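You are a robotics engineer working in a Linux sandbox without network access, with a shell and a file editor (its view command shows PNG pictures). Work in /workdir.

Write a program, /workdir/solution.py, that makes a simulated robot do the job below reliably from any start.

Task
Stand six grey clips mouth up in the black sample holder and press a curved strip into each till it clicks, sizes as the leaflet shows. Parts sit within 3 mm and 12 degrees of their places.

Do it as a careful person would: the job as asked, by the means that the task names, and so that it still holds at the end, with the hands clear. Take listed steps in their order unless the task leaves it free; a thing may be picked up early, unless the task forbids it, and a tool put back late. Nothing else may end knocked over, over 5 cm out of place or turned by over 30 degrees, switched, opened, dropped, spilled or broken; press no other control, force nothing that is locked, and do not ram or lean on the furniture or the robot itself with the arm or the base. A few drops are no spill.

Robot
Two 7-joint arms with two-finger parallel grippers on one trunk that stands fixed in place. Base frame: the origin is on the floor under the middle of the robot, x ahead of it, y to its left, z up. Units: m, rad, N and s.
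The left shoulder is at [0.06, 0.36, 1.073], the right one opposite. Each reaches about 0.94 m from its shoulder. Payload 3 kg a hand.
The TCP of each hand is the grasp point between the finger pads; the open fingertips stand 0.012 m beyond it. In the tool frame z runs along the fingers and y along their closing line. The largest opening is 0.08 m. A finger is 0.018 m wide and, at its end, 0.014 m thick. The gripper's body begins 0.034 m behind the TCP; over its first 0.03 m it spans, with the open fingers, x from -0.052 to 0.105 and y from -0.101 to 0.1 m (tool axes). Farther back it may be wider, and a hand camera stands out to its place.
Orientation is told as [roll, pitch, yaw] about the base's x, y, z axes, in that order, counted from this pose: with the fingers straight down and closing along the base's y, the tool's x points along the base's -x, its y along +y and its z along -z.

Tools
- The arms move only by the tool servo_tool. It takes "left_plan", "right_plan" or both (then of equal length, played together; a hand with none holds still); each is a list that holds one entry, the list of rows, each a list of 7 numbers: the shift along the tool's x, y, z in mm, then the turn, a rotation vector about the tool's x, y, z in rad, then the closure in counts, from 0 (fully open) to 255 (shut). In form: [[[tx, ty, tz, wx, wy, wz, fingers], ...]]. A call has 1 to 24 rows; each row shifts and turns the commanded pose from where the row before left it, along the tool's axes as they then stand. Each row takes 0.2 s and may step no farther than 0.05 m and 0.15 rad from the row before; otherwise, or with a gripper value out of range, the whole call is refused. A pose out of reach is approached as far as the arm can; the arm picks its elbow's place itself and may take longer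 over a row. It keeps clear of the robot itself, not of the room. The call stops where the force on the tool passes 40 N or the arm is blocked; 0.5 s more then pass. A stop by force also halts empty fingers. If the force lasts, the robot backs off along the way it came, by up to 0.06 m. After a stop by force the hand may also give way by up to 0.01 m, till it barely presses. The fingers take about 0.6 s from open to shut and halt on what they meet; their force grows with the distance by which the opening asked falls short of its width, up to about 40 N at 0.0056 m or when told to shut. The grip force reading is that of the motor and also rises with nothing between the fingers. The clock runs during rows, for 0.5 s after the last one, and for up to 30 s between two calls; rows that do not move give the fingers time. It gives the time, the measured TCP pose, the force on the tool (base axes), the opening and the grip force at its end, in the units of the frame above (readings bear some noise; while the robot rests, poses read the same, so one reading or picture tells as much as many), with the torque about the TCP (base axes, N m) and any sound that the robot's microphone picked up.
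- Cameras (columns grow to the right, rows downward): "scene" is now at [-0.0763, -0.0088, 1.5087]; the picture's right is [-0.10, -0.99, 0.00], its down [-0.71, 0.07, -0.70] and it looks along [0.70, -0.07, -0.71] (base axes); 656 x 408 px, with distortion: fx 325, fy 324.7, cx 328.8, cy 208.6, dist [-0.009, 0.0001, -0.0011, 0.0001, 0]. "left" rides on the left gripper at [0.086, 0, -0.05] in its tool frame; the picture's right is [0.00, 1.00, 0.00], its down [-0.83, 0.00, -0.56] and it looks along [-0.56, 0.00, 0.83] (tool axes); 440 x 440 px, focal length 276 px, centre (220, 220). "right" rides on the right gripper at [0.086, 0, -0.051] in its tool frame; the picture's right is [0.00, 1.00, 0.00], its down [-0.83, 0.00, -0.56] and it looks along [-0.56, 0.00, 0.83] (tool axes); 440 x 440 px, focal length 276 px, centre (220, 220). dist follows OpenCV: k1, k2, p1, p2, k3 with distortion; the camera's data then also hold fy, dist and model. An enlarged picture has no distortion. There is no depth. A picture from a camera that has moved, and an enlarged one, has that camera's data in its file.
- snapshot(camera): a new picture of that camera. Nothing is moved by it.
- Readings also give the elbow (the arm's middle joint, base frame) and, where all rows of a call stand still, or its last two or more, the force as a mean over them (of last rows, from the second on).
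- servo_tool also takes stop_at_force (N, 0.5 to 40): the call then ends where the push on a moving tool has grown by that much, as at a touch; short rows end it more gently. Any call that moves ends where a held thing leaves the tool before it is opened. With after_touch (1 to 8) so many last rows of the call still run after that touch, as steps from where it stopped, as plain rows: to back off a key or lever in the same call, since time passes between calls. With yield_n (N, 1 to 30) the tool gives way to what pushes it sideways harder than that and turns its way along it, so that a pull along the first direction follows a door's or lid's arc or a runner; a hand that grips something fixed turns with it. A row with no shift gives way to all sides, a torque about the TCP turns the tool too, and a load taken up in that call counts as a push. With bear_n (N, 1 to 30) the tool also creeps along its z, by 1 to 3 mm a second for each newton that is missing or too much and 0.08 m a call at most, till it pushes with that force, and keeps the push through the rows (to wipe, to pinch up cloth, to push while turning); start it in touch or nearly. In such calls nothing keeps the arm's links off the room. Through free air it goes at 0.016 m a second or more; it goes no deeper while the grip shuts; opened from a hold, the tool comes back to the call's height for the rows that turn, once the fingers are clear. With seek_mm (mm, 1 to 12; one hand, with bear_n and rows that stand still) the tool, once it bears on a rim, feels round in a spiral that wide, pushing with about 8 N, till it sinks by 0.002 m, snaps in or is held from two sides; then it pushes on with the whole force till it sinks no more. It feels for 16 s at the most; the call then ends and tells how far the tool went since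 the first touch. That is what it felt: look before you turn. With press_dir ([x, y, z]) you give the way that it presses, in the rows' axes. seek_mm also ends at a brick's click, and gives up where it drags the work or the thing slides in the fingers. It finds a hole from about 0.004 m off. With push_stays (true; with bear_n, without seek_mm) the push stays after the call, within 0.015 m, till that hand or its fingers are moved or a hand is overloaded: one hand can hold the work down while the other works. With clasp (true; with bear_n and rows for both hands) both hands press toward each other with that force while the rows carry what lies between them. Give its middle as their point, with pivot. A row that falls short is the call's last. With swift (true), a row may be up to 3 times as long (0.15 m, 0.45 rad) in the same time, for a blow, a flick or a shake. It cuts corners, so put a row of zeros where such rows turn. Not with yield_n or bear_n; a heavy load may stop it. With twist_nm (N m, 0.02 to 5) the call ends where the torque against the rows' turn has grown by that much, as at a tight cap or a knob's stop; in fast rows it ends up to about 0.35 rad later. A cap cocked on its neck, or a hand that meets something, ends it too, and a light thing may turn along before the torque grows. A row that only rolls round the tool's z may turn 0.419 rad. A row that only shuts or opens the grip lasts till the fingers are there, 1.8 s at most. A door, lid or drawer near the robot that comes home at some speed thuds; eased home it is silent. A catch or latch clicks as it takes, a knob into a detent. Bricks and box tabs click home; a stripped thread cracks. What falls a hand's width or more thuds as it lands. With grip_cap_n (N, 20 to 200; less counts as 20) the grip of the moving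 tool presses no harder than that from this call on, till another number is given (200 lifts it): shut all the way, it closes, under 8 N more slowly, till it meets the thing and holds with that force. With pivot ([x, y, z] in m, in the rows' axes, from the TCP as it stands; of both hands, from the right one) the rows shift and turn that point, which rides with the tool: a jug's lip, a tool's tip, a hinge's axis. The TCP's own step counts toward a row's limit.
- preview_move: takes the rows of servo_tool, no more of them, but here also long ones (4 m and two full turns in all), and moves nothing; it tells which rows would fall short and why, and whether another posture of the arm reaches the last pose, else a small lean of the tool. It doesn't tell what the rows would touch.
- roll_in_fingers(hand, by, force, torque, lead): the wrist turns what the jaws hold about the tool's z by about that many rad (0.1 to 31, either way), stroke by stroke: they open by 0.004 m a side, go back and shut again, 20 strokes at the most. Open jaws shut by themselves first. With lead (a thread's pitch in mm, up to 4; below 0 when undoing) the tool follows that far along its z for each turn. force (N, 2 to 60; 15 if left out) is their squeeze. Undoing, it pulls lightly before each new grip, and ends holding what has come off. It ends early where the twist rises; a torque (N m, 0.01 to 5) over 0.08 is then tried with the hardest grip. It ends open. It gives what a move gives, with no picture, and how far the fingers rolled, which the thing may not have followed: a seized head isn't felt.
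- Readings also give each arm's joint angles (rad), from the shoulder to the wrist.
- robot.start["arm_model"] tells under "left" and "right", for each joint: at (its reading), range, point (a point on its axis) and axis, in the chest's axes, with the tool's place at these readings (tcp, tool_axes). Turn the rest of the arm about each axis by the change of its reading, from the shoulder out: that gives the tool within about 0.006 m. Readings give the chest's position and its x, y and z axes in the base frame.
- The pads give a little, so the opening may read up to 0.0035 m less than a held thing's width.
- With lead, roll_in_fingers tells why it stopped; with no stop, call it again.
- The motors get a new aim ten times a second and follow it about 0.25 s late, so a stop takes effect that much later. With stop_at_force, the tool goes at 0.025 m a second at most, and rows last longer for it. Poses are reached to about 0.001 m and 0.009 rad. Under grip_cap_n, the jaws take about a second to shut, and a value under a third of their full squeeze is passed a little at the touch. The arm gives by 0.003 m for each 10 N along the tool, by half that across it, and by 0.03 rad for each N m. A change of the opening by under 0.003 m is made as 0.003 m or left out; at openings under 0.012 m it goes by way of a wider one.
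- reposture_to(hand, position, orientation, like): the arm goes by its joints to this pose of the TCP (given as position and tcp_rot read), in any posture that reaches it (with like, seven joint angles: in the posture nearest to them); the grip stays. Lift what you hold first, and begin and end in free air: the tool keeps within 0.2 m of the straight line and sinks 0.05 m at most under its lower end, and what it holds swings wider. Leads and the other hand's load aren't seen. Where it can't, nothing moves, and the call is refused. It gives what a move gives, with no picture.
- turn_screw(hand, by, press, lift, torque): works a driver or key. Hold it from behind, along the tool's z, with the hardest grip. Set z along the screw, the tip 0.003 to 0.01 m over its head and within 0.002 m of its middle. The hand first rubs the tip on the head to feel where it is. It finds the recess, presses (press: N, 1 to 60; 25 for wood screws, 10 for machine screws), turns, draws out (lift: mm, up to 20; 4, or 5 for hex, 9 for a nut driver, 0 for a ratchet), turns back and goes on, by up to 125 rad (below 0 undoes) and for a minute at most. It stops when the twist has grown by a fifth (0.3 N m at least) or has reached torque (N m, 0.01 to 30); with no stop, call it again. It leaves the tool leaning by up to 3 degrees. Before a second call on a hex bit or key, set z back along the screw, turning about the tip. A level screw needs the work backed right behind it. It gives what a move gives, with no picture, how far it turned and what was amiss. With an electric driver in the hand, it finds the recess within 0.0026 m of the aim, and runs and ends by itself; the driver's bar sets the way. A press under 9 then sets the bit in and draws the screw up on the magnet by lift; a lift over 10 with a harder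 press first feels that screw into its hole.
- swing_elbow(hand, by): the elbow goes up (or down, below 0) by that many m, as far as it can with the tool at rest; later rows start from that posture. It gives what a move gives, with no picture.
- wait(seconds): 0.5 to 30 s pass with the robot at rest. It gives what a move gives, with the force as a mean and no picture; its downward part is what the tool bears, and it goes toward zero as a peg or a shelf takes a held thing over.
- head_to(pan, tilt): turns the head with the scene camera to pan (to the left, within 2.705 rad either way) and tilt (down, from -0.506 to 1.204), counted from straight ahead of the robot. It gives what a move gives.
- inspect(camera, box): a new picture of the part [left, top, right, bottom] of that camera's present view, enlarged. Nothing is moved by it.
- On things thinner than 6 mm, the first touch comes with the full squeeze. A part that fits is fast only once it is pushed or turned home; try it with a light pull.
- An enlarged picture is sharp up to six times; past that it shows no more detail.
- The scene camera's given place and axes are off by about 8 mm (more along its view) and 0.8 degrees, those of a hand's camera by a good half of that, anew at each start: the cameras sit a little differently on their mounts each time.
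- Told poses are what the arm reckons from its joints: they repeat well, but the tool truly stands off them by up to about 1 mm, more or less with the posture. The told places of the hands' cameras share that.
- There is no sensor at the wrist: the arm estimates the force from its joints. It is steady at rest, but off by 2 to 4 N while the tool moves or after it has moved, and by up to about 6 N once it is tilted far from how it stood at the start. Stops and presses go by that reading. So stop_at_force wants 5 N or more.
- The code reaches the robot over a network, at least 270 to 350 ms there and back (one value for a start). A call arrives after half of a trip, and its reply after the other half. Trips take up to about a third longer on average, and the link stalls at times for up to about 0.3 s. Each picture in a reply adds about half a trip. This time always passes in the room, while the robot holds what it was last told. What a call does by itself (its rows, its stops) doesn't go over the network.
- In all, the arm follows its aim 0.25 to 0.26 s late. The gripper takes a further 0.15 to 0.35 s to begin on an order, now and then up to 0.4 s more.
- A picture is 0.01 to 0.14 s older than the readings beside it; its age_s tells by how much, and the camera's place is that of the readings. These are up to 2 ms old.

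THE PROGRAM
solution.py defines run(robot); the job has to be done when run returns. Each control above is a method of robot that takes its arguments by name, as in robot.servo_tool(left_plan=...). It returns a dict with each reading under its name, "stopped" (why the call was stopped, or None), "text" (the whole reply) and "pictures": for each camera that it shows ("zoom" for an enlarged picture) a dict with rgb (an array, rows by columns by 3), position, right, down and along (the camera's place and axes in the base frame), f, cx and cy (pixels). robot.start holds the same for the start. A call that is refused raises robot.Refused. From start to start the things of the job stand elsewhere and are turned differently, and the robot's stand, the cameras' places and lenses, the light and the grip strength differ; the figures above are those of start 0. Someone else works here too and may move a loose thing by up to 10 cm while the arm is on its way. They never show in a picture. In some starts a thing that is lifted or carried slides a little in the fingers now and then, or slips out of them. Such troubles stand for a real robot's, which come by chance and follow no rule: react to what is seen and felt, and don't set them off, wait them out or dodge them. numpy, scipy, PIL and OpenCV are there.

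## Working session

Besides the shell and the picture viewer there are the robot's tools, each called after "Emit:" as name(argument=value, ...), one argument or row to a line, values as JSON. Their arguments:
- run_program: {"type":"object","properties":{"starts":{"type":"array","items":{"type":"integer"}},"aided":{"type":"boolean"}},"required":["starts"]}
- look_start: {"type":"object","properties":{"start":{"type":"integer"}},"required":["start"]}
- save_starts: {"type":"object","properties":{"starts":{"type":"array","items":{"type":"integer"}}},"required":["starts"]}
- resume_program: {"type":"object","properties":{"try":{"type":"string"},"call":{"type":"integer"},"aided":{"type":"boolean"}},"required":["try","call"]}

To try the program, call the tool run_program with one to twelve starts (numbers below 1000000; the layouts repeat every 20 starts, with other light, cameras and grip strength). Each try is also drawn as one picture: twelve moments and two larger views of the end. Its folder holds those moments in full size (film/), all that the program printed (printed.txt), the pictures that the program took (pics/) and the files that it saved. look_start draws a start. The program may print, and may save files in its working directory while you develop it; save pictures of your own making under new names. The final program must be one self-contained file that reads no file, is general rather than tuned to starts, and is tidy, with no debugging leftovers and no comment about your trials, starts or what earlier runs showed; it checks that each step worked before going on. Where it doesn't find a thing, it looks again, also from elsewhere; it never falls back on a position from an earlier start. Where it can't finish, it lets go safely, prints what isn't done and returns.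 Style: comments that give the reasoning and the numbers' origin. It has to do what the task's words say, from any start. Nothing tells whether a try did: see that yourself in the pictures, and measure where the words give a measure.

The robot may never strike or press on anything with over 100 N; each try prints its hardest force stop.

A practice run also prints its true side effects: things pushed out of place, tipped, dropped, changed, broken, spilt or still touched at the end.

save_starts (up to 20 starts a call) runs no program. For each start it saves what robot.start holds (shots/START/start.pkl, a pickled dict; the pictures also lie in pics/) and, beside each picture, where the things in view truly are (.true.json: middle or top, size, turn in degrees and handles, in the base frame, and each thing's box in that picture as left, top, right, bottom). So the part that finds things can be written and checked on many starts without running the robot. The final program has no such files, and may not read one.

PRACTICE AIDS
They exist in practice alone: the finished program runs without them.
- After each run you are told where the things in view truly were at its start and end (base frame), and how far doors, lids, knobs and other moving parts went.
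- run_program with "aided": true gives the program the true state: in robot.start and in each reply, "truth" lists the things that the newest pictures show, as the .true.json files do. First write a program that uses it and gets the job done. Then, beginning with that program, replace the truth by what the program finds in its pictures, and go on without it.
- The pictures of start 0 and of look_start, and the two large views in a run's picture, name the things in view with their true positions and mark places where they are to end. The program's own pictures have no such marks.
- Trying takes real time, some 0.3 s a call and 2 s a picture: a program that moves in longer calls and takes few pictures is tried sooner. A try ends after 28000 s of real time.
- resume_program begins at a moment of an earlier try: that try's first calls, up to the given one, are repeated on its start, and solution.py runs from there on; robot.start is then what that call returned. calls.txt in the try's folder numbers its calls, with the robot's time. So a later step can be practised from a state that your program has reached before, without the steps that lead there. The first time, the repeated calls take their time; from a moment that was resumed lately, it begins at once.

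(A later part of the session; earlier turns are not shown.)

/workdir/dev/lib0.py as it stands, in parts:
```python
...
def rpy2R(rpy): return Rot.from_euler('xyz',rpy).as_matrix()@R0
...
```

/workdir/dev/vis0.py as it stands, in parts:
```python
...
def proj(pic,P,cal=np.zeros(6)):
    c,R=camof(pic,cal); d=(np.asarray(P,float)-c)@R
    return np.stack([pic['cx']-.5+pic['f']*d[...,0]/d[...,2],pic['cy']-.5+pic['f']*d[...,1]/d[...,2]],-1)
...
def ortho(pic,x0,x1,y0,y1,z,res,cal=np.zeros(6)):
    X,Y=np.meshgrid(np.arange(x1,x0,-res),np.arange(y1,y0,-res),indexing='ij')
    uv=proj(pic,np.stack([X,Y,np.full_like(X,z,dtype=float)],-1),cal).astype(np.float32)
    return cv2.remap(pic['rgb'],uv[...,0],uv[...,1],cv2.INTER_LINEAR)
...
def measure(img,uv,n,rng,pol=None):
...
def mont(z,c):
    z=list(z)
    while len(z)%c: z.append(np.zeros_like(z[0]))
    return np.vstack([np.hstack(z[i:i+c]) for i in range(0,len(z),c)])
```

View /workdir/pics/m.png

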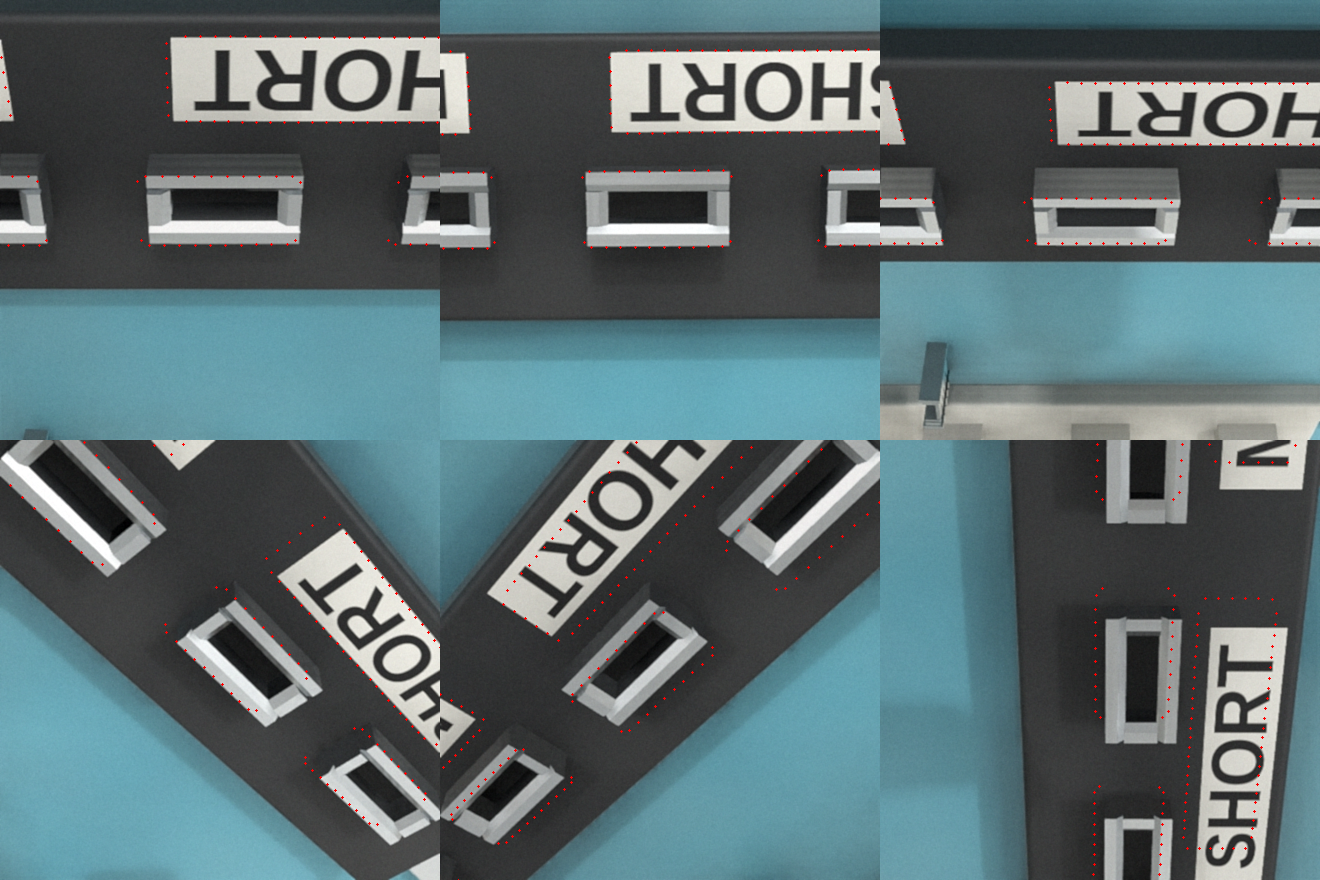

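```bash
cd /workdir; cat >> dev/vis0.py <<'E'
def gn(f,x,steps,scale,iters=6,prior=None):
    x=np.array(x,float); x0=x.copy(); steps=np.asarray(steps,float); free=np.where(steps>0)[0]
    for it in range(iters):
        r=f(x); s=max(scale,1.5*np.median(abs(r))) 
        J=np.stack([(f(x+np.eye(len(x))[k]*steps[k])-r)/steps[k] for k in free],1)
        w=1/(1+(r/s)**2)/s**2
        A=J.T@(J*w[:,None]); b=J.T@(r*w)
        if prior is not None:
            pw=1/np.asarray(prior,float)[free]**2; A=A+np.diag(pw); b=b+pw*(x-x0)[free]
        x[free]-=np.linalg.solve(A+1e-9*np.eye(len(free)),b)
    return x,f(x)
E
cat > dev/m2.py <<'E'
import sys; sys.path.insert(0,'dev')
from vis0 import *
np.set_printoptions(suppress=True,linewidth=200)
L=pickle.load(open('runs/008_start0/log.pkl','rb'))
H=[l['pic'] for l in L if l['name']=='H']; H3=[l['pic'] for l in L if l['name']=='H3']; H6=[l['pic'] for l in L if l['name']=='H6']
def rect(cx,cy,hx,hy,z,n=(4,12)):
    P=[];T=[];N=[]
    for s in (-1,1):
        for u in np.linspace(-.9,.9,n[1]): P.append([cx+s*hx,cy+u*hy,z]);T.append([0,1,0]);N.append([s,0,0])
        for u in np.linspace(-.85,.85,n[0]): P.append([cx+u*hx,cy+s*hy,z]);T.append([1,0,0]);N.append([0,s,0])
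    return np.array(P),np.array(T,float),np.array(N,float)
def model(d):
    lx,lhx,lhy,shx,shy,sh,pitch=d
    parts=[rect(lx,k*2*pitch,lhx,lhy,0,(6,24)) for k in(-1,0,1)]+[rect(0,(k-2.5)*pitch,shx,shy,sh,(2,10)) for k in range(6)]
    return [np.vstack(x) for x in zip(*parts)]
def world(h,P): return P@Rot.from_euler('z',h[3]).as_matrix().T+h[:3]
d=np.array([-17.,6.25,25.5,6.2,11.3,6,36]); h=np.array([713.,-200,748,0]); cal=np.zeros(6)
def obs(pic,cal,h,d,rng):
    P,T,N=model(d); uv=proj(pic,world(h,P),cal)
    t=proj(pic,world(h,P+.1*T),cal)-uv; t/=np.linalg.norm(t,axis=1)[:,None]
    n=np.stack([-t[:,1],t[:,0]],-1); n*=np.sign(((proj(pic,world(h,P+.1*N),cal)-uv)*n).sum(1))[:,None]
    ok=((uv>8)&(uv<432)).all(1); idx=np.where(ok)[0]
    off,m=measure(pic['rgb'].astype(np.float32),uv[idx],n[idx],rng,-np.ones(len(idx)))
    k=m>12
    return idx[k],(uv[idx]+off[:,None]*n[idx])[k],n[idx][k],m[k]
C=[]
for p in H:
    o=ortho(p,670,750,-340,-60,748,0.2).min(-1)
    m=(o>90).astype(np.uint8)
    for c in cv2.findContours(m,cv2.RETR_EXTERNAL,cv2.CHAIN_APPROX_NONE)[0]:
        (u,v),(w,hh),a=cv2.minAreaRect(c)
        if 49<max(w,hh)*.2<56 and 11<min(w,hh)*.2<15:
            b=cv2.boxPoints(((u,v),(w,hh),a)); W=np.c_[750-b[:,1]*.2,-60-b[:,0]*.2,np.full(4,748)]
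            k=round((W[:,1].mean()+200)/72); s=np.sign(W-W.mean(0))
            C.append((p,proj(p,W),k,s))
print(len(C))
def f(x):
    lx,lhx,lhy,shx,shy,sh,pitch=x[10:]
    return np.concatenate([(proj(p,world(x[6:10],s*[lhx,lhy,0]+[lx,2*pitch*k,0]),x[:6])-uv).ravel() for p,uv,k,s in C])
st=np.r_[[.01]*3,[1e-4]*3,[.01]*3,1e-4,[.01]*7]
s1=st.copy(); s1[[10,13,14,15]]=0
x,r=gn(f,np.r_[cal,h,d],s1,0.3); print(np.round(x,4),np.median(abs(r)))
for it,(pics,rng) in enumerate(((H,3),(H,2),(H+H3,3),(H+H3,2),(H3,2))):
    O=[obs(p,x[:6],x[6:10],x[10:],rng) for p in pics]
    def f(x):
        P=world(x[6:10],model(x[10:])[0])
        return np.concatenate([((proj(p,P[i],x[:6])-q)*n).sum(1)/p['f']*130 for p,(i,q,n,m) in zip(pics,O)])
    x,r=gn(f,x,st,0.1); print(np.round(x,4),np.median(abs(r)))
k=0
for p,o in zip(pics,O):
    rr=r[k:k+len(o[0])]; k+=len(rr); n=o[2]
    print(len(rr),np.round(np.linalg.lstsq(n,np.clip(rr,-.5,.5),rcond=None)[0],3),np.round(np.median(abs(rr)),3))
np.save('dev/x0.npy',x)
ims=[]
for p in H3[:8]:
    im=cv2.resize(p['rgb'][...,::-1],None,fx=1,fy=1)
    for u in proj(p,world(x[6:10],model(x[10:])[0]),x[:6]): cv2.circle(im,tuple(np.round(u).astype(int)),1,(0,0,255),-1)
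    ims.append(im)
cv2.imwrite('pics/m.png',mont(ims[:6],3))
E
time python3 dev/m2.py
```

```text
23
[  -2.564    -2.8914    9.224     0.0013    0.0122   -0.0117  712.0629 -197.4882  748.035     0.0145  -17.        6.0528   24.1455    6.2      11.3       6.       34.3544] 0.48431816213768286
[  -1.5275   -2.5756    9.6313   -0.0009    0.0049   -0.0107  711.2797 -197.3488  748.6306    0.0095  -16.2168    5.9585   23.9472    5.6119   10.9245    5.6      34.2886] 0.0906806527736652
[  -1.3095   -2.757     9.0187   -0.0022    0.0035   -0.0059  710.9595 -197.7415  748.513     0.0042  -16.2896    5.9998   24.059     5.63     11.0579    5.549    34.5911] 0.09392119125387757
[  -1.1516   -2.9292    9.3152   -0.0035    0.0024   -0.0026  710.7829 -197.6955  748.4358    0.0006  -16.2805    5.9391   23.9572    5.5778   11.0483    5.5436   34.6107] 0.11468945385578444
[  -1.131    -3.0207    9.1076   -0.0042    0.0023   -0.0012  710.6956 -197.8243  748.3827   -0.0009  -16.3155    5.9515   24.0218    5.5913   11.0582    5.5583   34.7405] 0.1109660727147062
[  -1.0804   -3.286     8.5762   -0.0062    0.0017   -0.0018  710.6633 -197.9835  748.314    -0.001   -16.4195    5.8785   23.8798    5.5163   11.1556    5.5835   34.807 ] 0.041938768336474384
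67 [0.244 0.008] 0.065
80 [-0.046 -0.028] 0.055
76 [0.07  0.032] 0.043
83 [ 0.141 -0.108] 0.178
3 [2.515 1.708] 0.179
90 [-0.143 -0.085] 0.154
87 [-0.075 -0.236] 0.013
91 [-0.013 -0.131] 0.022
91 [-0.047 -0.169] 0.008
122 [0.182 0.052] 0.053
real	0m3.611s
user	0m3.550s
sys	0m0.271s
```

```bash
cd /workdir; python3 - <<'E'
import pickle,cv2,numpy as np,sys
sys.path.insert(0,'dev')
from lib0 import rpy2R
ims=[]
for s in range(20):
    d=pickle.load(open(f'shots/{s}/start.pkl','rb'))
    o=[]
    for k in ('right','left'):
        p=d['pictures'][k]; R=rpy2R(d[k+'_tcp_rot'])
        o.append((round(p['f']),p['cx'],p['cy'],p['rgb'].shape[:2],'dist' in p,np.round(R.T@(p['position']-d[k+'_position'])*1000,1).tolist(),np.round(R.T@p['along'],3).tolist()))
    p=d['pictures']['scene']
    print(s,o[0],o[1][0],p['f'],p['rgb'].shape,p.get('model'))
    ims.append(cv2.resize(d['pictures']['right']['rgb'][...,::-1],(330,330),interpolation=cv2.INTER_AREA))
from vis0 import mont
cv2.imwrite('pics/m.png',mont(ims,5))
E
```

```text
0 (276, 220.0, 220.0, (440, 440), False, [86.4, 1.0, -50.6], [-0.564, 0.001, 0.826]) 276 325.0 (408, 656, 3) radial
1 (276, 220.0, 220.0, (440, 440), False, [84.7, -0.0, -50.1], [-0.562, 0.0, 0.827]) 276 330.7 (408, 656, 3) radial
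2 (276, 220.0, 220.0, (440, 440), False, [87.1, -0.9, -50.4], [-0.563, -0.002, 0.827]) 276 271.6 (408, 656, 3) radial
3 (276, 220.0, 220.0, (440, 440), False, [87.1, 1.2, -50.2], [-0.561, 0.0, 0.828]) 276 253.9 (408, 656, 3) radial
4 (276, 220.0, 220.0, (440, 440), False, [87.5, 0.7, -50.6], [-0.561, -0.002, 0.827]) 276 302.8 (408, 656, 3) radial
5 (276, 220.0, 220.0, (440, 440), False, [86.7, -1.2, -50.4], [-0.563, 0.001, 0.827]) 276 305.8 (408, 656, 3) radial
6 (276, 220.0, 220.0, (440, 440), False, [86.9, -0.5, -50.2], [-0.562, -0.0, 0.827]) 276 261.1 (408, 656, 3) radial
7 (276, 220.0, 220.0, (440, 440), False, [86.6, 1.1, -50.0], [-0.562, 0.001, 0.827]) 276 286.9 (408, 656, 3) radial
8 (276, 220.0, 220.0, (440, 440), False, [86.4, 1.6, -49.9], [-0.563, 0.0, 0.827]) 276 334.4 (408, 656, 3) radial
9 (276, 220.0, 220.0, (440, 440), False, [85.3, 0.6, -50.2], [-0.561, 0.001, 0.828]) 276 340.0 (408, 656, 3) radial
10 (276, 220.0, 220.0, (440, 440), False, [86.5, 1.5, -50.2], [-0.561, -0.001, 0.828]) 276 266.4 (408, 656, 3) radial
11 (276, 220.0, 220.0, (440, 440), False, [84.6, -0.1, -50.4], [-0.562, -0.001, 0.827]) 276 311.3 (408, 656, 3) radial
12 (276, 220.0, 220.0, (440, 440), False, [86.1, -1.0, -50.6], [-0.561, 0.001, 0.828]) 276 317.5 (408, 656, 3) radial
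13 (276, 220.0, 220.0, (440, 440), False, [86.3, 1.1, -50.4], [-0.562, -0.001, 0.827]) 276 321.2 (408, 656, 3) radial
14 (276, 220.0, 220.0, (440, 440), False, [87.3, 0.4, -50.5], [-0.561, -0.002, 0.828]) 276 332.2 (408, 656, 3) radial
15 (276, 220.0, 220.0, (440, 440), False, [86.9, -1.1, -50.1], [-0.562, -0.0, 0.827]) 276 315.3 (408, 656, 3) radial
16 (276, 220.0, 220.0, (440, 440), False, [87.4, 0.4, -50.3], [-0.562, 0.0, 0.827]) 276 255.3 (408, 656, 3) radial
17 (276, 220.0, 220.0, (440, 440), False, [85.8, 1.1, -50.4], [-0.562, 0.0, 0.827]) 276 264.5 (408, 656, 3) radial
18 (276, 220.0, 220.0, (440, 440), False, [86.7, -1.5, -50.2], [-0.563, 0.001, 0.826]) 276 282.6 (408, 656, 3) radial
19 (276, 220.0, 220.0, (440, 440), False, [87.0, 1.6, -50.4], [-0.563, -0.001, 0.827]) 276 279.5 (408, 656, 3) radial
```

View /workdir/pics/m.png

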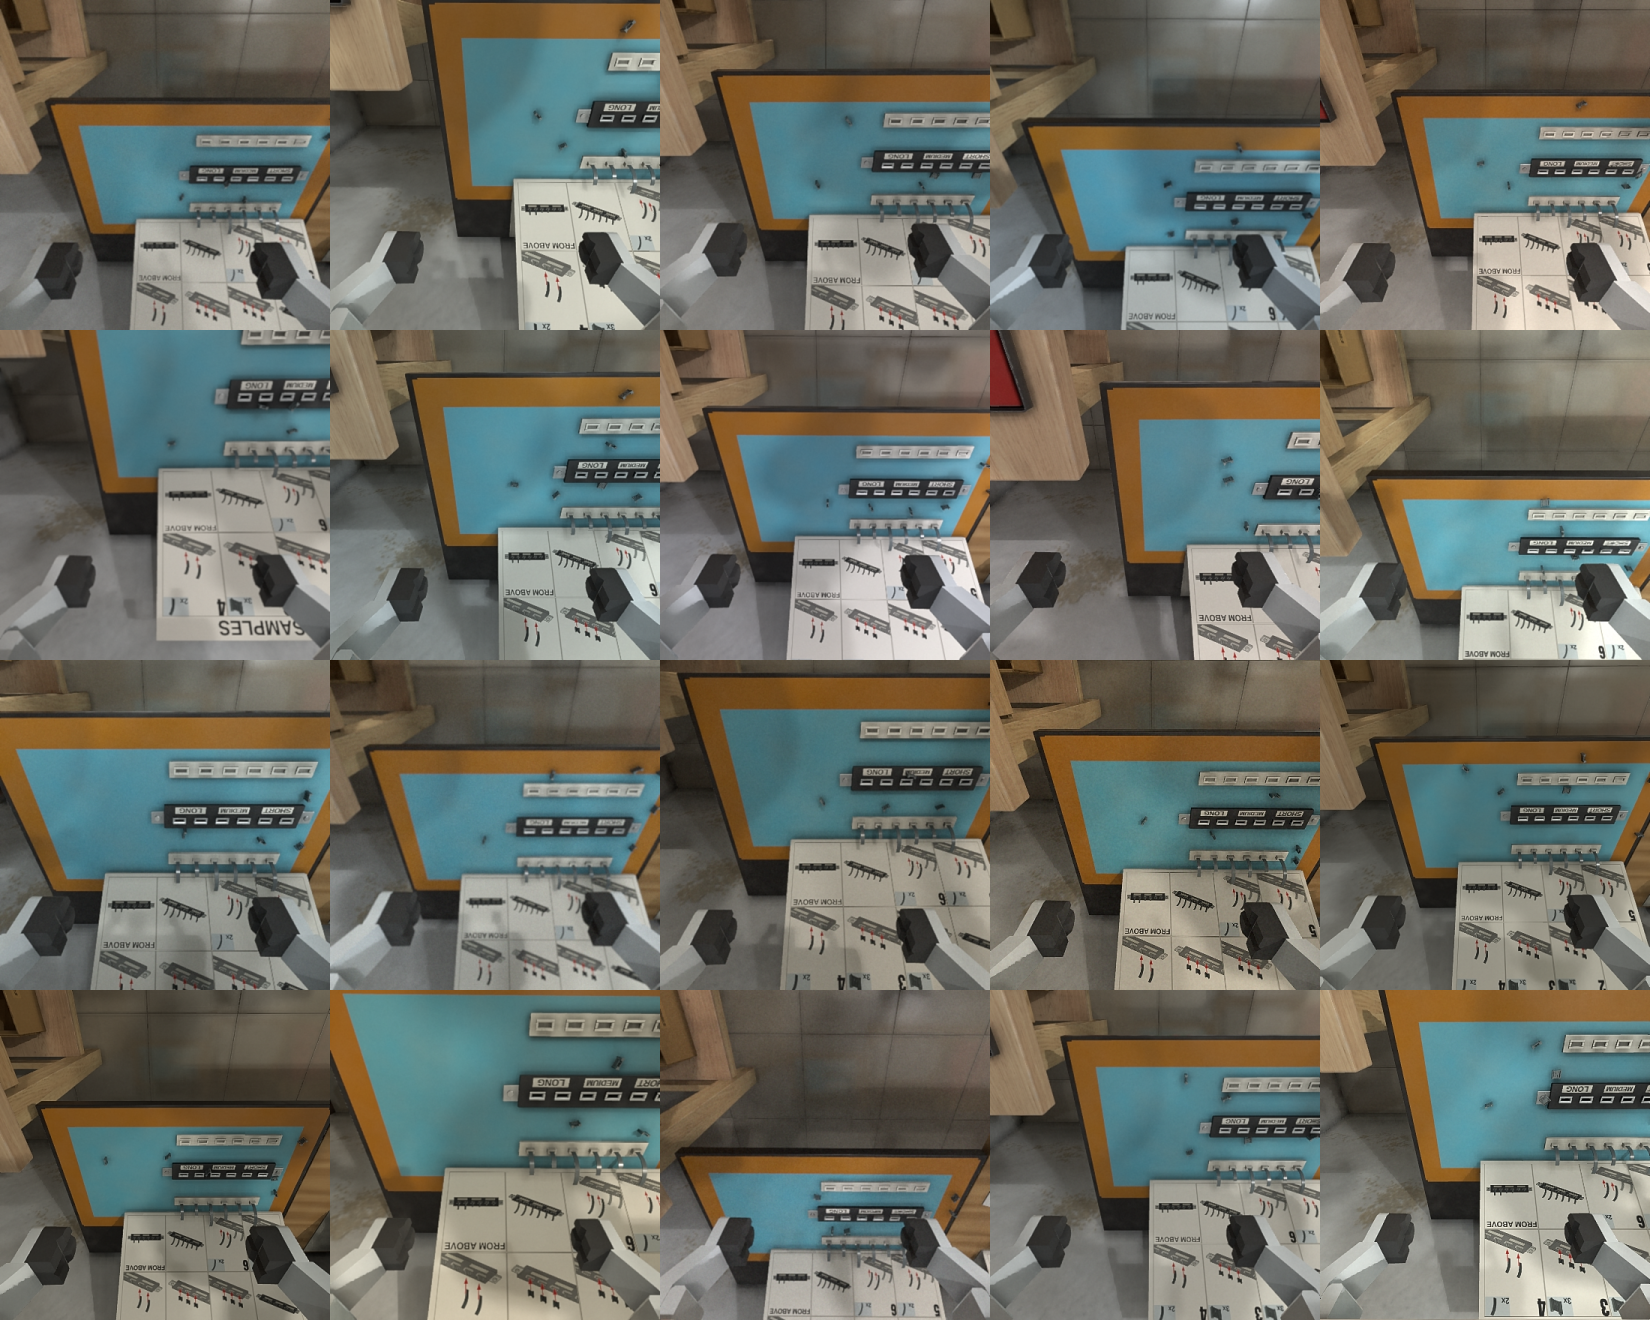

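```bash
cd /workdir; cat > dev/lib1.py <<'E'
import numpy as np, cv2, pickle, json
from scipy.spatial.transform import Rotation as Rot
R0=np.diag([-1.,1.,-1.])
def ypr(a): return Rot.from_euler('ZYX',a,degrees=True).as_matrix()@R0
LOG=[]
class Arm:
    def __init__(s,robot,side):
        s.robot=robot; s.side=side; s.take(robot.start); s.grip=0
        s.cp=s.p.copy(); s.ca=s.a.copy()
    def take(s,r):
        s.r=r
        s.p=np.array(r[s.side+'_position'])*1000; s.a=np.degrees(r[s.side+'_tcp_rot'][::-1]); s.R=ypr(s.a)
        if hasattr(s,'ca'): s.a[0]+=360*round((s.ca[0]-s.a[0])/360)
        s.w=r[s.side+'_width']*1000; s.F=np.array(r[s.side+'_ft_force']); s.q=r[s.side+'_joint angles']
        return r
    def path(s,pts,step=40,hold=0,**kw):
        rows=[]
        for p,a in pts:
            p=np.array(p,float); a=s.ca if a is None else np.array(a,float)
            n=int(max(1,np.ceil(np.linalg.norm(p-s.cp)/step),np.ceil(np.abs(a-s.ca).sum()/8)))
            for i in range(n):
                R=ypr(s.ca+(a-s.ca)*i/n); R2=ypr(s.ca+(a-s.ca)*(i+1)/n)
                rows.append([float(v) for v in np.r_[R.T@(p-s.cp)/n,Rot.from_matrix(R.T@R2).as_rotvec(),s.grip]])
            s.cp=p; s.ca=a
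        rows+=[[0,0,0,0,0,0,s.grip]]*hold
        while rows:
            r=s.take(s.robot.servo_tool(**{s.side+'_plan':[rows[:24]]},**kw)); rows=rows[24:]
            if r['stopped']: print('STOPPED',r['stopped']); break
        if r['stopped'] or np.linalg.norm(s.p-s.cp)>3:
            if not r['stopped']: print('short',s.cp,s.p)
            s.cp=s.p.copy(); s.ca=s.a.copy()
        return r
    def move(s,p,a=None,**kw): return s.path([(p,a)],**kw)
    def opening(s,mm,hold=0,**kw):
        s.grip=float(np.clip(255*(1-mm/80),0,255))
        return s.take(s.robot.servo_tool(**{s.side+'_plan':[[[0,0,0,0,0,0,s.grip]]*(1+hold)]},**kw))
    def rec(s,name,pic):
        LOG.append(dict(name=name,pic=pic,p=s.p,a=s.a,w=s.w,q=s.q,side=s.side)); return pic
    def snap(s,name): return s.rec(name,s.robot.snapshot(camera=s.side)['pictures'][s.side])
    def zoom(s,name,P,half):
        d=(np.array(P)-s.p)@s.R-[86,0,-50.5]
        z=d@[-0.562,0,0.827]; c=220+276*np.array([d[1],d@[-0.827,0,-0.562]])/z
        c=np.clip(c,half,440-half)
        box=[int(round(v)) for v in (c[0]-half,c[1]-half,c[0]+half,c[1]+half)]
        return s.rec(name,s.robot.inspect(camera=s.side,box=box)['pictures']['zoom'])
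    def view(s,P,d,yaw,pitch):
        R=ypr([yaw,pitch,0]); s.move(np.array(P)-R@(np.array([-0.562,0,0.827])*d+[86,0,-50.5]),[yaw,pitch,0])
def save(): pickle.dump(LOG,open('log.pkl','wb'))
E
cat > dev/e5.py <<'E'
def run(robot):
    A=Arm(robot,'right')
    t=[x for x in robot.start['truth'] if 'short' in x['name']] if isinstance(robot.start['truth'],list) else None
    c=np.array(min((x['centre'] for x in t),key=lambda c:c[1]))*1000
    O=np.array([c[0]-812+712,c[1]+254-200,748])
    LOG.append(dict(name='start',pic=robot.start['pictures']['right'],O=O,model=robot.start['arm_model'],p=A.p,a=A.a))
    for dy,d,yaw,pit in ((0,260,0,20),(0,150,0,10),(72,130,0,0),(-72,130,0,0),(0,150,-60,5),(0,150,0,-20),(0,150,60,5),(0,150,120,20),(0,160,180,25),(0,200,90,0),(0,130,0,0)):
        P=O+[-8,dy,0]
        A.view(P,d,yaw,pit); A.snap('H'); A.zoom('H2',P,110)
    P=O+[0,18,60]
    A.move(P,[0,0,0])
    rng=np.random.default_rng(0)
    for i in range(30):
        d=np.r_[rng.uniform(-1,1,2),0]
        A.path([(P+d+[0,0,3],None),(P+d,None)],hold=1)
        print('E',np.round(d,2),np.round(A.p-P,2),np.round(A.p-P-d,2),np.round(A.a,2))
    for i in range(12):
        A.move(P+d-[0,0,1.0*(i+1)])
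        print('Z',np.round(A.p-A.cp,2),np.round(A.a,2))
    for i in range(12):
        A.move(P+d,[0,0.2*i,0])
        print('R',np.round(A.p-A.cp,2),np.round(A.ca,2),np.round(A.a,2))
    save()
E
cat dev/lib1.py dev/e5.py > solution.py
```

```text
(no output)
```

Emit:
run_program(
  starts=[0,11],
  aided=true,
)

```text
start 0: the program ran to its end; ended at 118 s after 88 calls; force stops 0; side effects: none; picture: runs/009_start0/film.png
truly, at the start (base frame, m): upright grey clip middle [0.615, -0.061, 0.747], turned -35.0 degrees; upright grey clip middle [0.778, -0.183, 0.747], turned 175.0 degrees; upright grey clip middle [0.77, -0.33, 0.747], turned 154.0 degrees; upright grey clip middle [0.723, -0.235, 0.755], turned 146.0 degrees; upright grey clip middle [0.599, -0.03, 0.747], turned -23.0 degrees; upright grey clip middle [0.577, -0.065, 0.747], turned 138.0 degrees; short sample strip middle [0.812, -0.254, 0.762], turned -90.0 degrees; short sample strip middle [0.812, -0.146, 0.762], turned -90.0 degrees; medium sample strip middle [0.817, -0.29, 0.765], turned -90.0 degrees; medium sample strip middle [0.817, -0.182, 0.765], turned -90.0 degrees; long sample strip middle [0.825, -0.11, 0.768], turned -90.0 degrees; long sample strip middle [0.825, -0.218, 0.768], turned -90.0 degrees; white sample box right lid wing middle [0.48, 0.152, 0.741], turned to 0.0 degrees (shut 90.0, open 0.0); white sample box lid middle [0.595, 0.155, 0.741], turned to 0.0 degrees (shut 90.0, open 0.0); white sample box lid flap middle [0.595, 0.059, 0.741], turned to 0.0 degrees (shut 90.0, open 0.0); white sample box right back ear middle [0.47, 0.256, 0.741], turned to 0.0 degrees (shut 90.0, open 0.0)
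truly, at the end (base frame, m): upright grey clip middle [0.615, -0.061, 0.747], turned -35.0 degrees; upright grey clip middle [0.778, -0.183, 0.747], turned 175.0 degrees; upright grey clip middle [0.723, -0.235, 0.755], turned 146.0 degrees; upright grey clip middle [0.599, -0.03, 0.747], turned -23.0 degrees; upright grey clip middle [0.577, -0.065, 0.747], turned 138.0 degrees; short sample strip middle [0.812, -0.254, 0.762], turned -90.0 degrees; short sample strip middle [0.812, -0.146, 0.762], turned -90.0 degrees; medium sample strip middle [0.817, -0.29, 0.765], turned -90.0 degrees; medium sample strip middle [0.817, -0.182, 0.765], turned -90.0 degrees; long sample strip middle [0.825, -0.11, 0.768], turned -90.0 degrees; long sample strip middle [0.825, -0.218, 0.768], turned -90.0 degrees; leaflet middle [0.944, -0.23, 0.873], turned -90.0 degrees; white sample box lid flap middle [0.595, 0.059, 0.741], turned to 0.0 degrees (shut 90.0, open 0.0); white sample box right lid wing middle [0.48, 0.152, 0.741], turned to 0.0 degrees (shut 90.0, open 0.0); white sample box lid middle [0.595, 0.155, 0.741], turned to 0.0 degrees (shut 90.0, open 0.0); white sample box right back ear middle [0.47, 0.256, 0.741], turned to 0.0 degrees (shut 90.0, open 0.0)
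truly, parts that move: white sample box right lid wing turns from 90 (shut) to 0 (open) degrees: 0 at the start, 0 to 0 on the way, 0 at the end; white sample box lid turns from 90 (shut) to 0 (open) degrees: 0 at the start, 0 to 0 on the way, 0 at the end; white sample box lid flap turns from 90 (shut) to 0 (open) degrees: 0 at the start, 0 to 0 on the way, 0 at the end; white sample box right back ear turns from 90 (shut) to 0 (open) degrees: 0 at the start, 0 to 0 on the way, 0 at the end; white sample box left lid wing turns from 90 (shut) to 0 (open) degrees: 0 at the start, 0 to 0 on the way, 0 at the end
6] [ 0.66 -0.39  0.6 ] [0.   0.23 0.29]
E [ 0.23 -0.23  0.  ] [ 0.8 -0.3  0.3] [ 0.57 -0.07  0.3 ] [0.   0.23 0.29]
E [0.99 0.96 0.  ] [ 1.3  0.5 -0.2] [ 0.31 -0.46 -0.2 ] [0.   0.23 0.29]
E [0.37 0.3  0.  ] [ 1.3  0.  -0.3] [ 0.93 -0.3  -0.3 ] [0.   0.23 0.29]
E [ 0.38 -0.22  0.  ] [ 1.6 -0.5 -0.7] [ 1.22 -0.28 -0.7 ] [0.   0.23 0.29]
E [-0.73  0.44  0.  ] [0.2 0.1 0.3] [ 0.93 -0.34  0.3 ] [0.   0.23 0.29]
E [ 0.05 -0.38  0.  ] [ 0.9 -0.4 -0.1] [ 0.85 -0.02 -0.1 ] [0.   0.23 0.29]
E [-0.03  0.78  0.  ] [1.  0.6 0.4] [ 1.03 -0.18  0.4 ] [0.   0.23 0.29]
E [ 0.87 -0.28  0.  ] [ 1.9 -0.9  0.3] [ 1.03 -0.62  0.3 ] [0.   0.23 0.29]
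E [ 0.14 -0.36  0.  ] [ 0.7 -0.8  0.3] [ 0.56 -0.44  0.3 ] [0.   0.23 0.29]
E [ 0.19 -0.32  0.  ] [ 0.8 -0.9  0. ] [ 0.61 -0.58  0.  ] [0.   0.23 0.29]
E [-0.22  0.78  0.  ] [0.2 0.3 0.3] [ 0.42 -0.48  0.3 ] [0.   0.23 0.29]
E [-0.55  0.25  0.  ] [0.3 0.2 0. ] [ 0.85 -0.05  0.  ] [0.   0.23 0.29]
E [-0.83  0.67  0.  ] [-0.6  0.4  0.4] [ 0.23 -0.27  0.4 ] [0.   0.23 0.29]
E [ 0.57 -0.52  0.  ] [ 1.1 -1.   0.1] [ 0.53 -0.48  0.1 ] [0.   0.23 0.29]
E [ 0.75 -0.88  0.  ] [ 1.1 -1.   0. ] [ 0.35 -0.12  0.  ] [0.   0.23 0.29]
E [-0.33 -0.7   0.  ] [ 0.  -1.   0.2] [ 0.33 -0.3   0.2 ] [0.   0.23 0.29]
E [-0.1   0.59  0.  ] [ 0.5 -0.3  0. ] [ 0.6  -0.89  0.  ] [0.   0.23 0.29]
E [-0.54 -0.9   0.  ] [ 0.6 -1.1  0.2] [ 1.14 -0.2   0.2 ] [0.   0.23 0.29]
Z [ 0.84 -0.2   0.2 ] [0.   0.23 0.29]
Z [ 0.94 -0.3   0.1 ] [0.   0.23 0.29]
Z [ 0.94 -0.3   0.2 ] [0.   0.23 0.29]
Z [ 1.04 -0.5   0.2 ] [0.   0.23 0.29]
Z [ 1.04 -0.5   0.3 ] [0.   0.23 0.29]
Z [ 0.94 -0.4   0.3 ] [0.   0.23 0.29]
Z [ 1.04 -0.5   0.3 ] [0.   0.23 0.29]
Z [ 0.74 -0.3   0.2 ] [0.   0.23 0.29]
Z [ 1.04 -0.4   0.2 ] [0.   0.23 0.29]
Z [ 0.74 -0.7   0.4 ] [0.   0.23 0.29]
Z [ 0.84 -0.5   0.2 ] [0.   0.23 0.29]
Z [ 0.94 -0.5   0.3 ] [0.   0.23 0.29]
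R [ 0.94 -0.4   0.  ] [0. 0. 0.] [0.   0.23 0.29]
R [ 0.94 -0.2   0.  ] [0.  0.2 0. ] [0.   0.23 0.29]
R [ 0.94 -0.2   0.  ] [0.  0.4 0. ] [0.   0.23 0.29]
R [ 1.04 -0.1  -0.1 ] [0.  0.6 0. ] [ 0.    0.8  -0.11]
R [ 1.04 -0.2   0.1 ] [0.  0.8 0. ] [ 0.    0.8  -0.11]
R [ 1.14 -0.3  -0.1 ] [0. 1. 0.] [ 0.    1.32 -0.11]
R [ 1.14 -0.2   0.1 ] [0.  1.2 0. ] [ 0.    1.32 -0.11]
R [ 1.14 -0.2   0.  ] [0.  1.4 0. ] [ 0.    1.32 -0.11]
R [ 0.14 -0.3   0.1 ] [0.  1.6 0. ] [0.   1.78 0.  ]
R [ 0.24 -0.2   0.1 ] [0.  1.8 0. ] [0.   1.78 0.  ]
R [ 0.34 -0.3   0.1 ] [0. 2. 0.] [0.   2.18 0.11]
R [ 0.34 -0.3   0.1 ] [0.  2.2 0. ] [0.   2.18 0.  ]

start 11: the program ran to its end; ended at 112 s after 88 calls; force stops 0; side effects: none; picture: runs/009_start11/film.png
truly, at the start (base frame, m): upright grey clip middle [0.66, 0.04, 0.747], turned -18.0 degrees; upright grey clip middle [0.564, 0.047, 0.747], turned -14.0 degrees; upright grey clip middle [0.639, -0.283, 0.747], turned 161.0 degrees; upright grey clip middle [0.494, -0.161, 0.747], turned 174.0 degrees; upright grey clip middle [0.49, 0.029, 0.747], turned -64.0 degrees; upright grey clip middle [0.486, -0.018, 0.747], turned -61.0 degrees; short sample strip middle [0.712, -0.154, 0.762], turned -90.0 degrees; short sample strip middle [0.712, -0.046, 0.762], turned -90.0 degrees; medium sample strip middle [0.717, -0.19, 0.765], turned -90.0 degrees; medium sample strip middle [0.717, -0.082, 0.765], turned -90.0 degrees; long sample strip middle [0.725, -0.01, 0.768], turned -90.0 degrees; long sample strip middle [0.725, -0.118, 0.768], turned -90.0 degrees; white sample box lid flap middle [0.495, 0.16, 0.741], turned to 0.0 degrees (shut 90.0, open 0.0); white sample box lid middle [0.495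, 0.256, 0.741], turned to 0.0 degrees (shut 90.0, open 0.0); white sample box left lid wing middle [0.61, 0.253, 0.741], turned to 0.0 degrees (shut 90.0, open 0.0); white sample box right lid wing middle [0.379, 0.252, 0.741], turned to 0.0 degrees (shut 90.0, open 0.0)
truly, at the end (base frame, m): upright grey clip middle [0.66, 0.04, 0.747], turned -18.0 degrees; upright grey clip middle [0.564, 0.047, 0.747], turned -14.0 degrees; upright grey clip middle [0.49, 0.029, 0.747], turned -64.0 degrees; upright grey clip middle [0.486, -0.018, 0.747], turned -61.0 degrees; short sample strip middle [0.712, -0.154, 0.762], turned -90.0 degrees; short sample strip middle [0.712, -0.046, 0.762], turned -90.0 degrees; medium sample strip middle [0.717, -0.19, 0.765], turned -90.0 degrees; medium sample strip middle [0.717, -0.082, 0.765], turned -90.0 degrees; long sample strip middle [0.725, -0.01, 0.768], turned -90.0 degrees; long sample strip middle [0.725, -0.118, 0.768], turned -90.0 degrees; leaflet middle [0.844, -0.13, 0.873], turned -90.0 degrees; white sample box lid flap middle [0.495, 0.16, 0.741], turned to 0.0 degrees (shut 90.0, open 0.0); white sample box left lid wing middle [0.61, 0.253, 0.741], turned to 0.0 degrees (shut 90.0, open 0.0); yellow packet middle [0.7, 0.252, 0.75], turned -85.0 degrees; white sample box lid middle [0.495, 0.256, 0.741], turned to 0.0 degrees (shut 90.0, open 0.0); white sample box right lid wing middle [0.379, 0.252, 0.741], turned to 0.0 degrees (shut 90.0, open 0.0)
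truly, parts that move: white sample box lid flap turns from 90 (shut) to 0 (open) degrees: 0 at the start, 0 to 0 on the way, 0 at the end; white sample box lid turns from 90 (shut) to 0 (open) degrees: 0 at the start, 0 to 0 on the way, 0 at the end; white sample box left lid wing turns from 90 (shut) to 0 (open) degrees: 0 at the start, 0 to 0 on the way, 0 at the end; white sample box right lid wing turns from 90 (shut) to 0 (open) degrees: 0 at the start, 0 to 0 on the way, 0 at the end; white sample box back wall turns from 90 (shut) to 0 (open) degrees: -0 at the start, -0 to -0 on the way, -0 at the end
 [0.99 0.96 0.  ] [1.2 0.4 0.2] [ 0.21 -0.56  0.2 ] [-0.11  0.    0.  ]
E [0.37 0.3  0.  ] [ 0.2 -0.3  0.2] [-0.17 -0.6   0.2 ] [-0.11  0.    0.  ]
E [ 0.38 -0.22  0.  ] [ 0.1 -0.1  0.3] [-0.28  0.12  0.3 ] [-0.11  0.    0.  ]
E [-0.73  0.44  0.  ] [-0.3 -0.2 -0.1] [ 0.43 -0.64 -0.1 ] [-0.11  0.    0.  ]
E [ 0.05 -0.38  0.  ] [ 0.5 -0.9  0.2] [ 0.45 -0.52  0.2 ] [-0.11  0.    0.  ]
E [-0.03  0.78  0.  ] [-0.5  0.4 -0.2] [-0.47 -0.38 -0.2 ] [-0.11  0.    0.  ]
E [ 0.87 -0.28  0.  ] [ 0.4 -1.   0.1] [-0.47 -0.72  0.1 ] [-0.11  0.    0.  ]
E [ 0.14 -0.36  0.  ] [ 0.3 -0.8  0.3] [ 0.16 -0.44  0.3 ] [-0.11  0.    0.  ]
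E [ 0.19 -0.32  0.  ] [ 0.3 -0.7 -0.4] [ 0.11 -0.38 -0.4 ] [-0.11  0.    0.  ]
E [-0.22  0.78  0.  ] [-0.4  0.1 -0.1] [-0.18 -0.68 -0.1 ] [-0.11  0.    0.  ]
E [-0.55  0.25  0.  ] [-0.4  0.2  0.2] [ 0.15 -0.05  0.2 ] [-0.11  0.    0.  ]
E [-0.83  0.67  0.  ] [-0.4  0.1 -0.2] [ 0.43 -0.57 -0.2 ] [-0.11  0.    0.  ]
E [ 0.57 -0.52  0.  ] [ 0.6 -1.1 -0.1] [ 0.03 -0.58 -0.1 ] [-0.11  0.    0.  ]
E [ 0.75 -0.88  0.  ] [ 0.6 -1.2  0.4] [-0.15 -0.32  0.4 ] [-0.11  0.    0.  ]
E [-0.33 -0.7   0.  ] [-0.1 -1.1 -0.1] [ 0.23 -0.4  -0.1 ] [-0.11  0.    0.  ]
E [-0.1   0.59  0.  ] [-0.2 -0.2 -0.1] [-0.1  -0.79 -0.1 ] [-0.11  0.    0.  ]
E [-0.54 -0.9   0.  ] [-0.3 -1.1 -0.5] [ 0.24 -0.2  -0.5 ] [-0.11  0.    0.  ]
Z [ 0.44 -0.2  -0.4 ] [-0.11  0.    0.  ]
Z [ 0.24 -0.3  -0.4 ] [-0.11  0.    0.  ]
Z [ 0.34 -0.1  -0.5 ] [-0.11  0.    0.  ]
Z [ 0.24 -0.5  -0.4 ] [-0.11  0.    0.  ]
Z [ 0.14 -0.3  -0.6 ] [-0.11  0.    0.  ]
Z [ 0.24 -0.3  -0.2 ] [-0.11  0.    0.  ]
Z [ 0.14 -0.4  -0.5 ] [-0.11  0.    0.  ]
Z [ 0.14 -0.3  -0.4 ] [-0.11  0.    0.  ]
Z [ 0.14 -0.5  -0.4 ] [-0.11  0.    0.  ]
Z [ 0.24 -0.1  -0.3 ] [-0.11  0.    0.  ]
Z [ 0.24 -0.4  -0.4 ] [-0.11  0.    0.  ]
Z [ 0.14 -0.5  -0.3 ] [-0.11  0.    0.  ]
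R [ 0.14 -0.4  -0.2 ] [0. 0. 0.] [-0.11  0.    0.  ]
R [ 0.24 -0.4  -0.3 ] [0.  0.2 0. ] [-0.11  0.    0.  ]
R [ 0.14 -0.3  -0.3 ] [0.  0.4 0. ] [-0.11  0.52  0.11]
R [ 0.24 -0.5  -0.3 ] [0.  0.6 0. ] [-0.11  0.52  0.11]
R [ 0.34 -0.3  -0.2 ] [0.  0.8 0. ] [-0.11  1.03  0.23]
R [ 0.34 -0.4  -0.3 ] [0. 1. 0.] [-0.11  1.03  0.23]
R [ 0.34 -0.4  -0.3 ] [0.  1.2 0. ] [-0.11  1.03  0.23]
R [-0.16 -0.5  -0.1 ] [0.  1.4 0. ] [-0.11  1.6  -0.23]
R [-0.16 -0.5  -0.2 ] [0.  1.6 0. ] [-0.11  1.6  -0.23]
R [ 0.24 -0.5  -0.1 ] [0.  1.8 0. ] [-0.11  2.12 -0.11]
R [-0.06 -0.5  -0.1 ] [0. 2. 0.] [-0.11  2.12 -0.11]
R [-0.06 -0.5  -0.1 ] [0.  2.2 0. ] [-0.11  2.12 -0.11]
```

```bash
cd /workdir; grep -h -E '^(short|STOP)' runs/009_start*/printed.txt; python3 - <<'E'
import re,numpy as np
for s in (0,11):
    R=[[float(v) for v in re.findall(r'-?\d+\.\d*',l)] for l in open(f'runs/009_start{s}/printed.txt') if l.startswith('E')]
    R=np.array(R)
    for k in (0,1):
        o=np.argsort(R[:,k]); print(' '.join(f'{a:.2f}:{b:.1f}' for a,b in R[o][:,[k,3+k]]))
E
cat > dev/m3.py <<'E'
import sys; sys.path.insert(0,'dev')
exec(open('dev/m2.py').read().split("C=[]")[0].replace("L=pickle.load(open('runs/008_start0/log.pkl','rb'))","L=pickle.load(open(sys.argv[1]+'/log.pkl','rb'))").replace("'H3'","'H2'"))
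O0=L[0]['O']; h[:3]=O0
C=[]
for p in H:
    o=ortho(p,O0[0]-40,O0[0]+40,O0[1]-140,O0[1]+140,748,0.2).min(-1)
    m=(o>90).astype(np.uint8)
    for c in cv2.findContours(m,cv2.RETR_EXTERNAL,cv2.CHAIN_APPROX_NONE)[0]:
        (u,v),(w,hh),a=cv2.minAreaRect(c)
        if 46<max(w,hh)*.2<56 and 11<min(w,hh)*.2<15:
            b=cv2.boxPoints(((u,v),(w,hh),a)); W=np.c_[O0[0]+40-b[:,1]*.2,O0[1]+140-b[:,0]*.2,np.full(4,748)]
            k=round((W[:,1].mean()-O0[1])/72); s=np.sign(W-W.mean(0))
            C.append((p,proj(p,W),k,s))
print(len(C))
def f(x):
    lx,lhx,lhy,shx,shy,sh,pitch=x[10:]
    return np.concatenate([(proj(p,world(x[6:10],s*[lhx,lhy,0]+[lx,2*pitch*k,0]),x[:6])-uv).ravel() for p,uv,k,s in C])
st=np.r_[[.01]*3,[1e-4]*3,[.01]*3,1e-4,[.01]*7]
s1=st.copy(); s1[[10,13,14,15]]=0
x,r=gn(f,np.r_[cal,h,d],s1,0.3); print(np.round(x,4),np.median(abs(r)))
x[13:16]=5.8,11.5,5.8
for it,(pics,rng) in enumerate(((H,3),(H,2),(H3,3),(H3,2),(H3,2))):
    O=[obs(p,x[:6],x[6:10],x[10:],rng) for p in pics]
    def f(x):
        P=world(x[6:10],model(x[10:])[0])
        return np.concatenate([((proj(p,P[i],x[:6])-q)*n).sum(1)/p['f']*130 for p,(i,q,n,m) in zip(pics,O)])
    x,r=gn(f,x,st,0.2); print(np.round(x,4),np.median(abs(r)))
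# each view on its own
for p in H3:
    y=x.copy()
    for rng in (5,3,2):
        i,q,n,m=obs(p,y[:6],y[6:10],y[10:],rng)
        def f(y): return ((proj(p,world(y[6:10],model(y[10:])[0])[i],y[:6])-q)*n).sum(1)
        s2=np.zeros(17); s2[6:10]=st[6:10]
        y,r=gn(f,y,s2,0.3)
    print(np.round(y[6:10]-x[6:10],3),len(r),np.round(np.median(abs(r)),3))
np.save(sys.argv[1]+'/x.npy',x)
E
python3 dev/m3.py runs/009_start0; python3 dev/m3.py runs/009_start11
```

```text
-0.94:-0.2 -0.92:-0.4 -0.83:-0.6 -0.73:0.2 -0.55:0.3 -0.54:0.6 -0.40:0.3 -0.33:0.0 -0.22:0.2 -0.10:0.5 -0.03:1.0 0.05:0.9 0.09:0.2 0.14:0.7 0.19:0.8 0.21:1.3 0.23:0.8 0.27:0.6 0.34:1.0 0.37:1.3 0.38:1.6 0.46:0.8 0.57:1.1 0.63:1.1 0.63:0.8 0.71:0.8 0.73:1.2 0.75:1.1 0.87:1.9 0.99:1.3
-0.99:-1.3 -0.97:-0.7 -0.93:-1.3 -0.90:-1.1 -0.88:-1.0 -0.75:-1.6 -0.70:-1.0 -0.65:-1.2 -0.52:-1.0 -0.46:-1.0 -0.38:-0.4 -0.36:-0.8 -0.32:-0.9 -0.28:-0.9 -0.23:-0.3 -0.22:-0.5 -0.15:-0.1 0.08:0.4 0.25:0.2 0.29:-0.1 0.30:0.0 0.44:0.1 0.46:0.4 0.59:-0.3 0.67:0.4 0.78:0.3 0.78:0.6 0.83:0.3 0.87:0.6 0.96:0.5
-0.94:-0.7 -0.92:-0.8 -0.83:-0.4 -0.73:-0.3 -0.55:-0.4 -0.54:-0.3 -0.40:-0.4 -0.33:-0.1 -0.22:-0.4 -0.10:-0.2 -0.03:-0.5 0.05:0.5 0.09:0.1 0.14:0.3 0.19:0.3 0.21:0.2 0.23:0.2 0.27:0.3 0.34:0.2 0.37:0.2 0.38:0.1 0.46:0.5 0.57:0.6 0.63:0.4 0.63:0.6 0.71:0.6 0.73:0.7 0.75:0.6 0.87:0.4 0.99:1.2
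-0.99:-1.4 -0.97:-1.2 -0.93:-1.2 -0.90:-1.1 -0.88:-1.2 -0.75:-1.5 -0.70:-1.1 -0.65:-1.2 -0.52:-1.1 -0.46:-0.4 -0.38:-0.9 -0.36:-0.8 -0.32:-0.7 -0.28:-1.0 -0.23:-0.3 -0.22:-0.1 -0.15:-0.4 0.08:-0.4 0.25:0.2 0.29:-0.4 0.30:-0.3 0.44:-0.2 0.46:0.3 0.59:-0.2 0.67:0.1 0.78:0.1 0.78:0.4 0.83:0.6 0.87:0.4 0.96:0.4
31
[  -0.546    -3.6513    3.912    -0.0042    0.0002    0.0002  710.1257 -198.8968  747.8109   -0.0004  -17.        6.3036   25.27      6.2      11.3       6.       35.9996] 0.22651077289741295
[  -0.513    -3.9161    4.0484   -0.0061    0.0004   -0.0004  710.2635 -198.8868  747.6569    0.0002  -17.0375    6.2805   25.2466    5.9142   10.8664    5.8151   35.9826] 0.08779611259896047
[  -0.4995   -3.9091    4.048    -0.0061    0.0003   -0.0005  710.2683 -198.8851  747.6596    0.0002  -17.0367    6.2798   25.2475    5.9222   10.8575    5.8237   35.9811] 0.08370156673501472
[  -0.6294   -3.6534    3.767    -0.0048    0.001    -0.0002  710.2332 -198.9089  747.9063   -0.0001  -17.0257    6.1493   25.1586    5.7803   10.7661    5.832    36.0156] 0.07075414087448764
[  -0.6324   -3.656     3.7582   -0.0049    0.001    -0.0002  710.233  -198.9103  747.9061   -0.0001  -17.0271    6.1501   25.1604    5.7804   10.7651    5.8315   36.0165] 0.0699439777993986
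[  -0.6332   -3.6569    3.7587   -0.0049    0.0011   -0.0002  710.2329 -198.9103  747.9058   -0.0001  -17.0271    6.1499   25.1599    5.7803   10.7647    5.8311   36.0163] 0.06992133969641452
[ 0.007 -0.204  0.001  0.   ] 312 0.052
[-0.123 -0.063 -0.001 -0.001] 159 0.09
[ 0.011  0.018 -0.018 -0.001] 118 0.067
[-0.086  0.047  0.217 -0.   ] 113 0.114
[ 0.05  -0.184 -0.262  0.001] 228 0.056
[-0.368  0.095  0.058 -0.001] 160 0.097
[-0.016  0.056  0.539  0.   ] 231 0.075
[-0.17   0.03   0.055  0.   ] 197 0.065
[ 0.225 -0.119  0.111  0.   ] 174 0.063
[ 0.013 -0.171  0.635  0.001] 272 0.14
[ 0.035 -0.187 -0.036 -0.   ] 123 0.111
31
[  -3.1437    0.4667    0.115     0.003     0.0017   -0.0004  611.5728 -100.5818  747.748    -0.0016  -17.        6.5699   25.4527    6.2      11.3       6.       35.8802] 0.25372165419342707
[  -2.9469    0.0187    0.0745    0.        0.0001   -0.      611.6229 -100.5935  747.6952   -0.0019  -17.0208    6.3434   25.2772    5.9648   10.9247    5.6453   35.9058] 0.08111290925788951
[  -2.9416    0.0152    0.064     0.        0.       -0.0001  611.626  -100.5953  747.6948   -0.0018  -17.0247    6.3433   25.2805    5.9753   10.917     5.6551   35.9055] 0.07671522617400918
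[  -2.7381    0.0289   -0.1372    0.0001   -0.0012    0.0004  611.6169 -100.5835  747.6811   -0.0026  -17.0257    6.1896   25.1643    5.8103   10.8061    5.7995   35.9768] 0.059980854916164936
[  -2.7384    0.0329   -0.1413    0.0002   -0.0012    0.0005  611.6165 -100.5831  747.6826   -0.0026  -17.0255    6.1897   25.1641    5.8091   10.8073    5.7999   35.9775] 0.06048606809799251
[  -2.7388    0.0329   -0.1416    0.0002   -0.0012    0.0005  611.6166 -100.583   747.6827   -0.0026  -17.0256    6.1896   25.1636    5.809    10.8065    5.7996   35.9774] 0.06013208823595991
[-0.261 -0.064  0.815  0.   ] 310 0.214
[ 0.008  0.192 -0.222  0.   ] 166 0.106
[ 0.081 -0.053 -0.292 -0.   ] 124 0.088
[-0.056  0.005  0.018 -0.   ] 113 0.111
[ 0.137  0.031  0.057 -0.   ] 240 0.102
[ 0.12 -0.15 -0.06  0.  ] 164 0.113
[ 0.088  0.049 -0.061 -0.   ] 237 0.103
[ 0.015  0.05  -0.122 -0.   ] 203 0.101
[-0.031  0.219  0.124  0.   ] 180 0.072
[-0.072 -0.15   0.208 -0.001] 272 0.125
[ 0.059 -0.09  -0.016  0.001] 131 0.139
```

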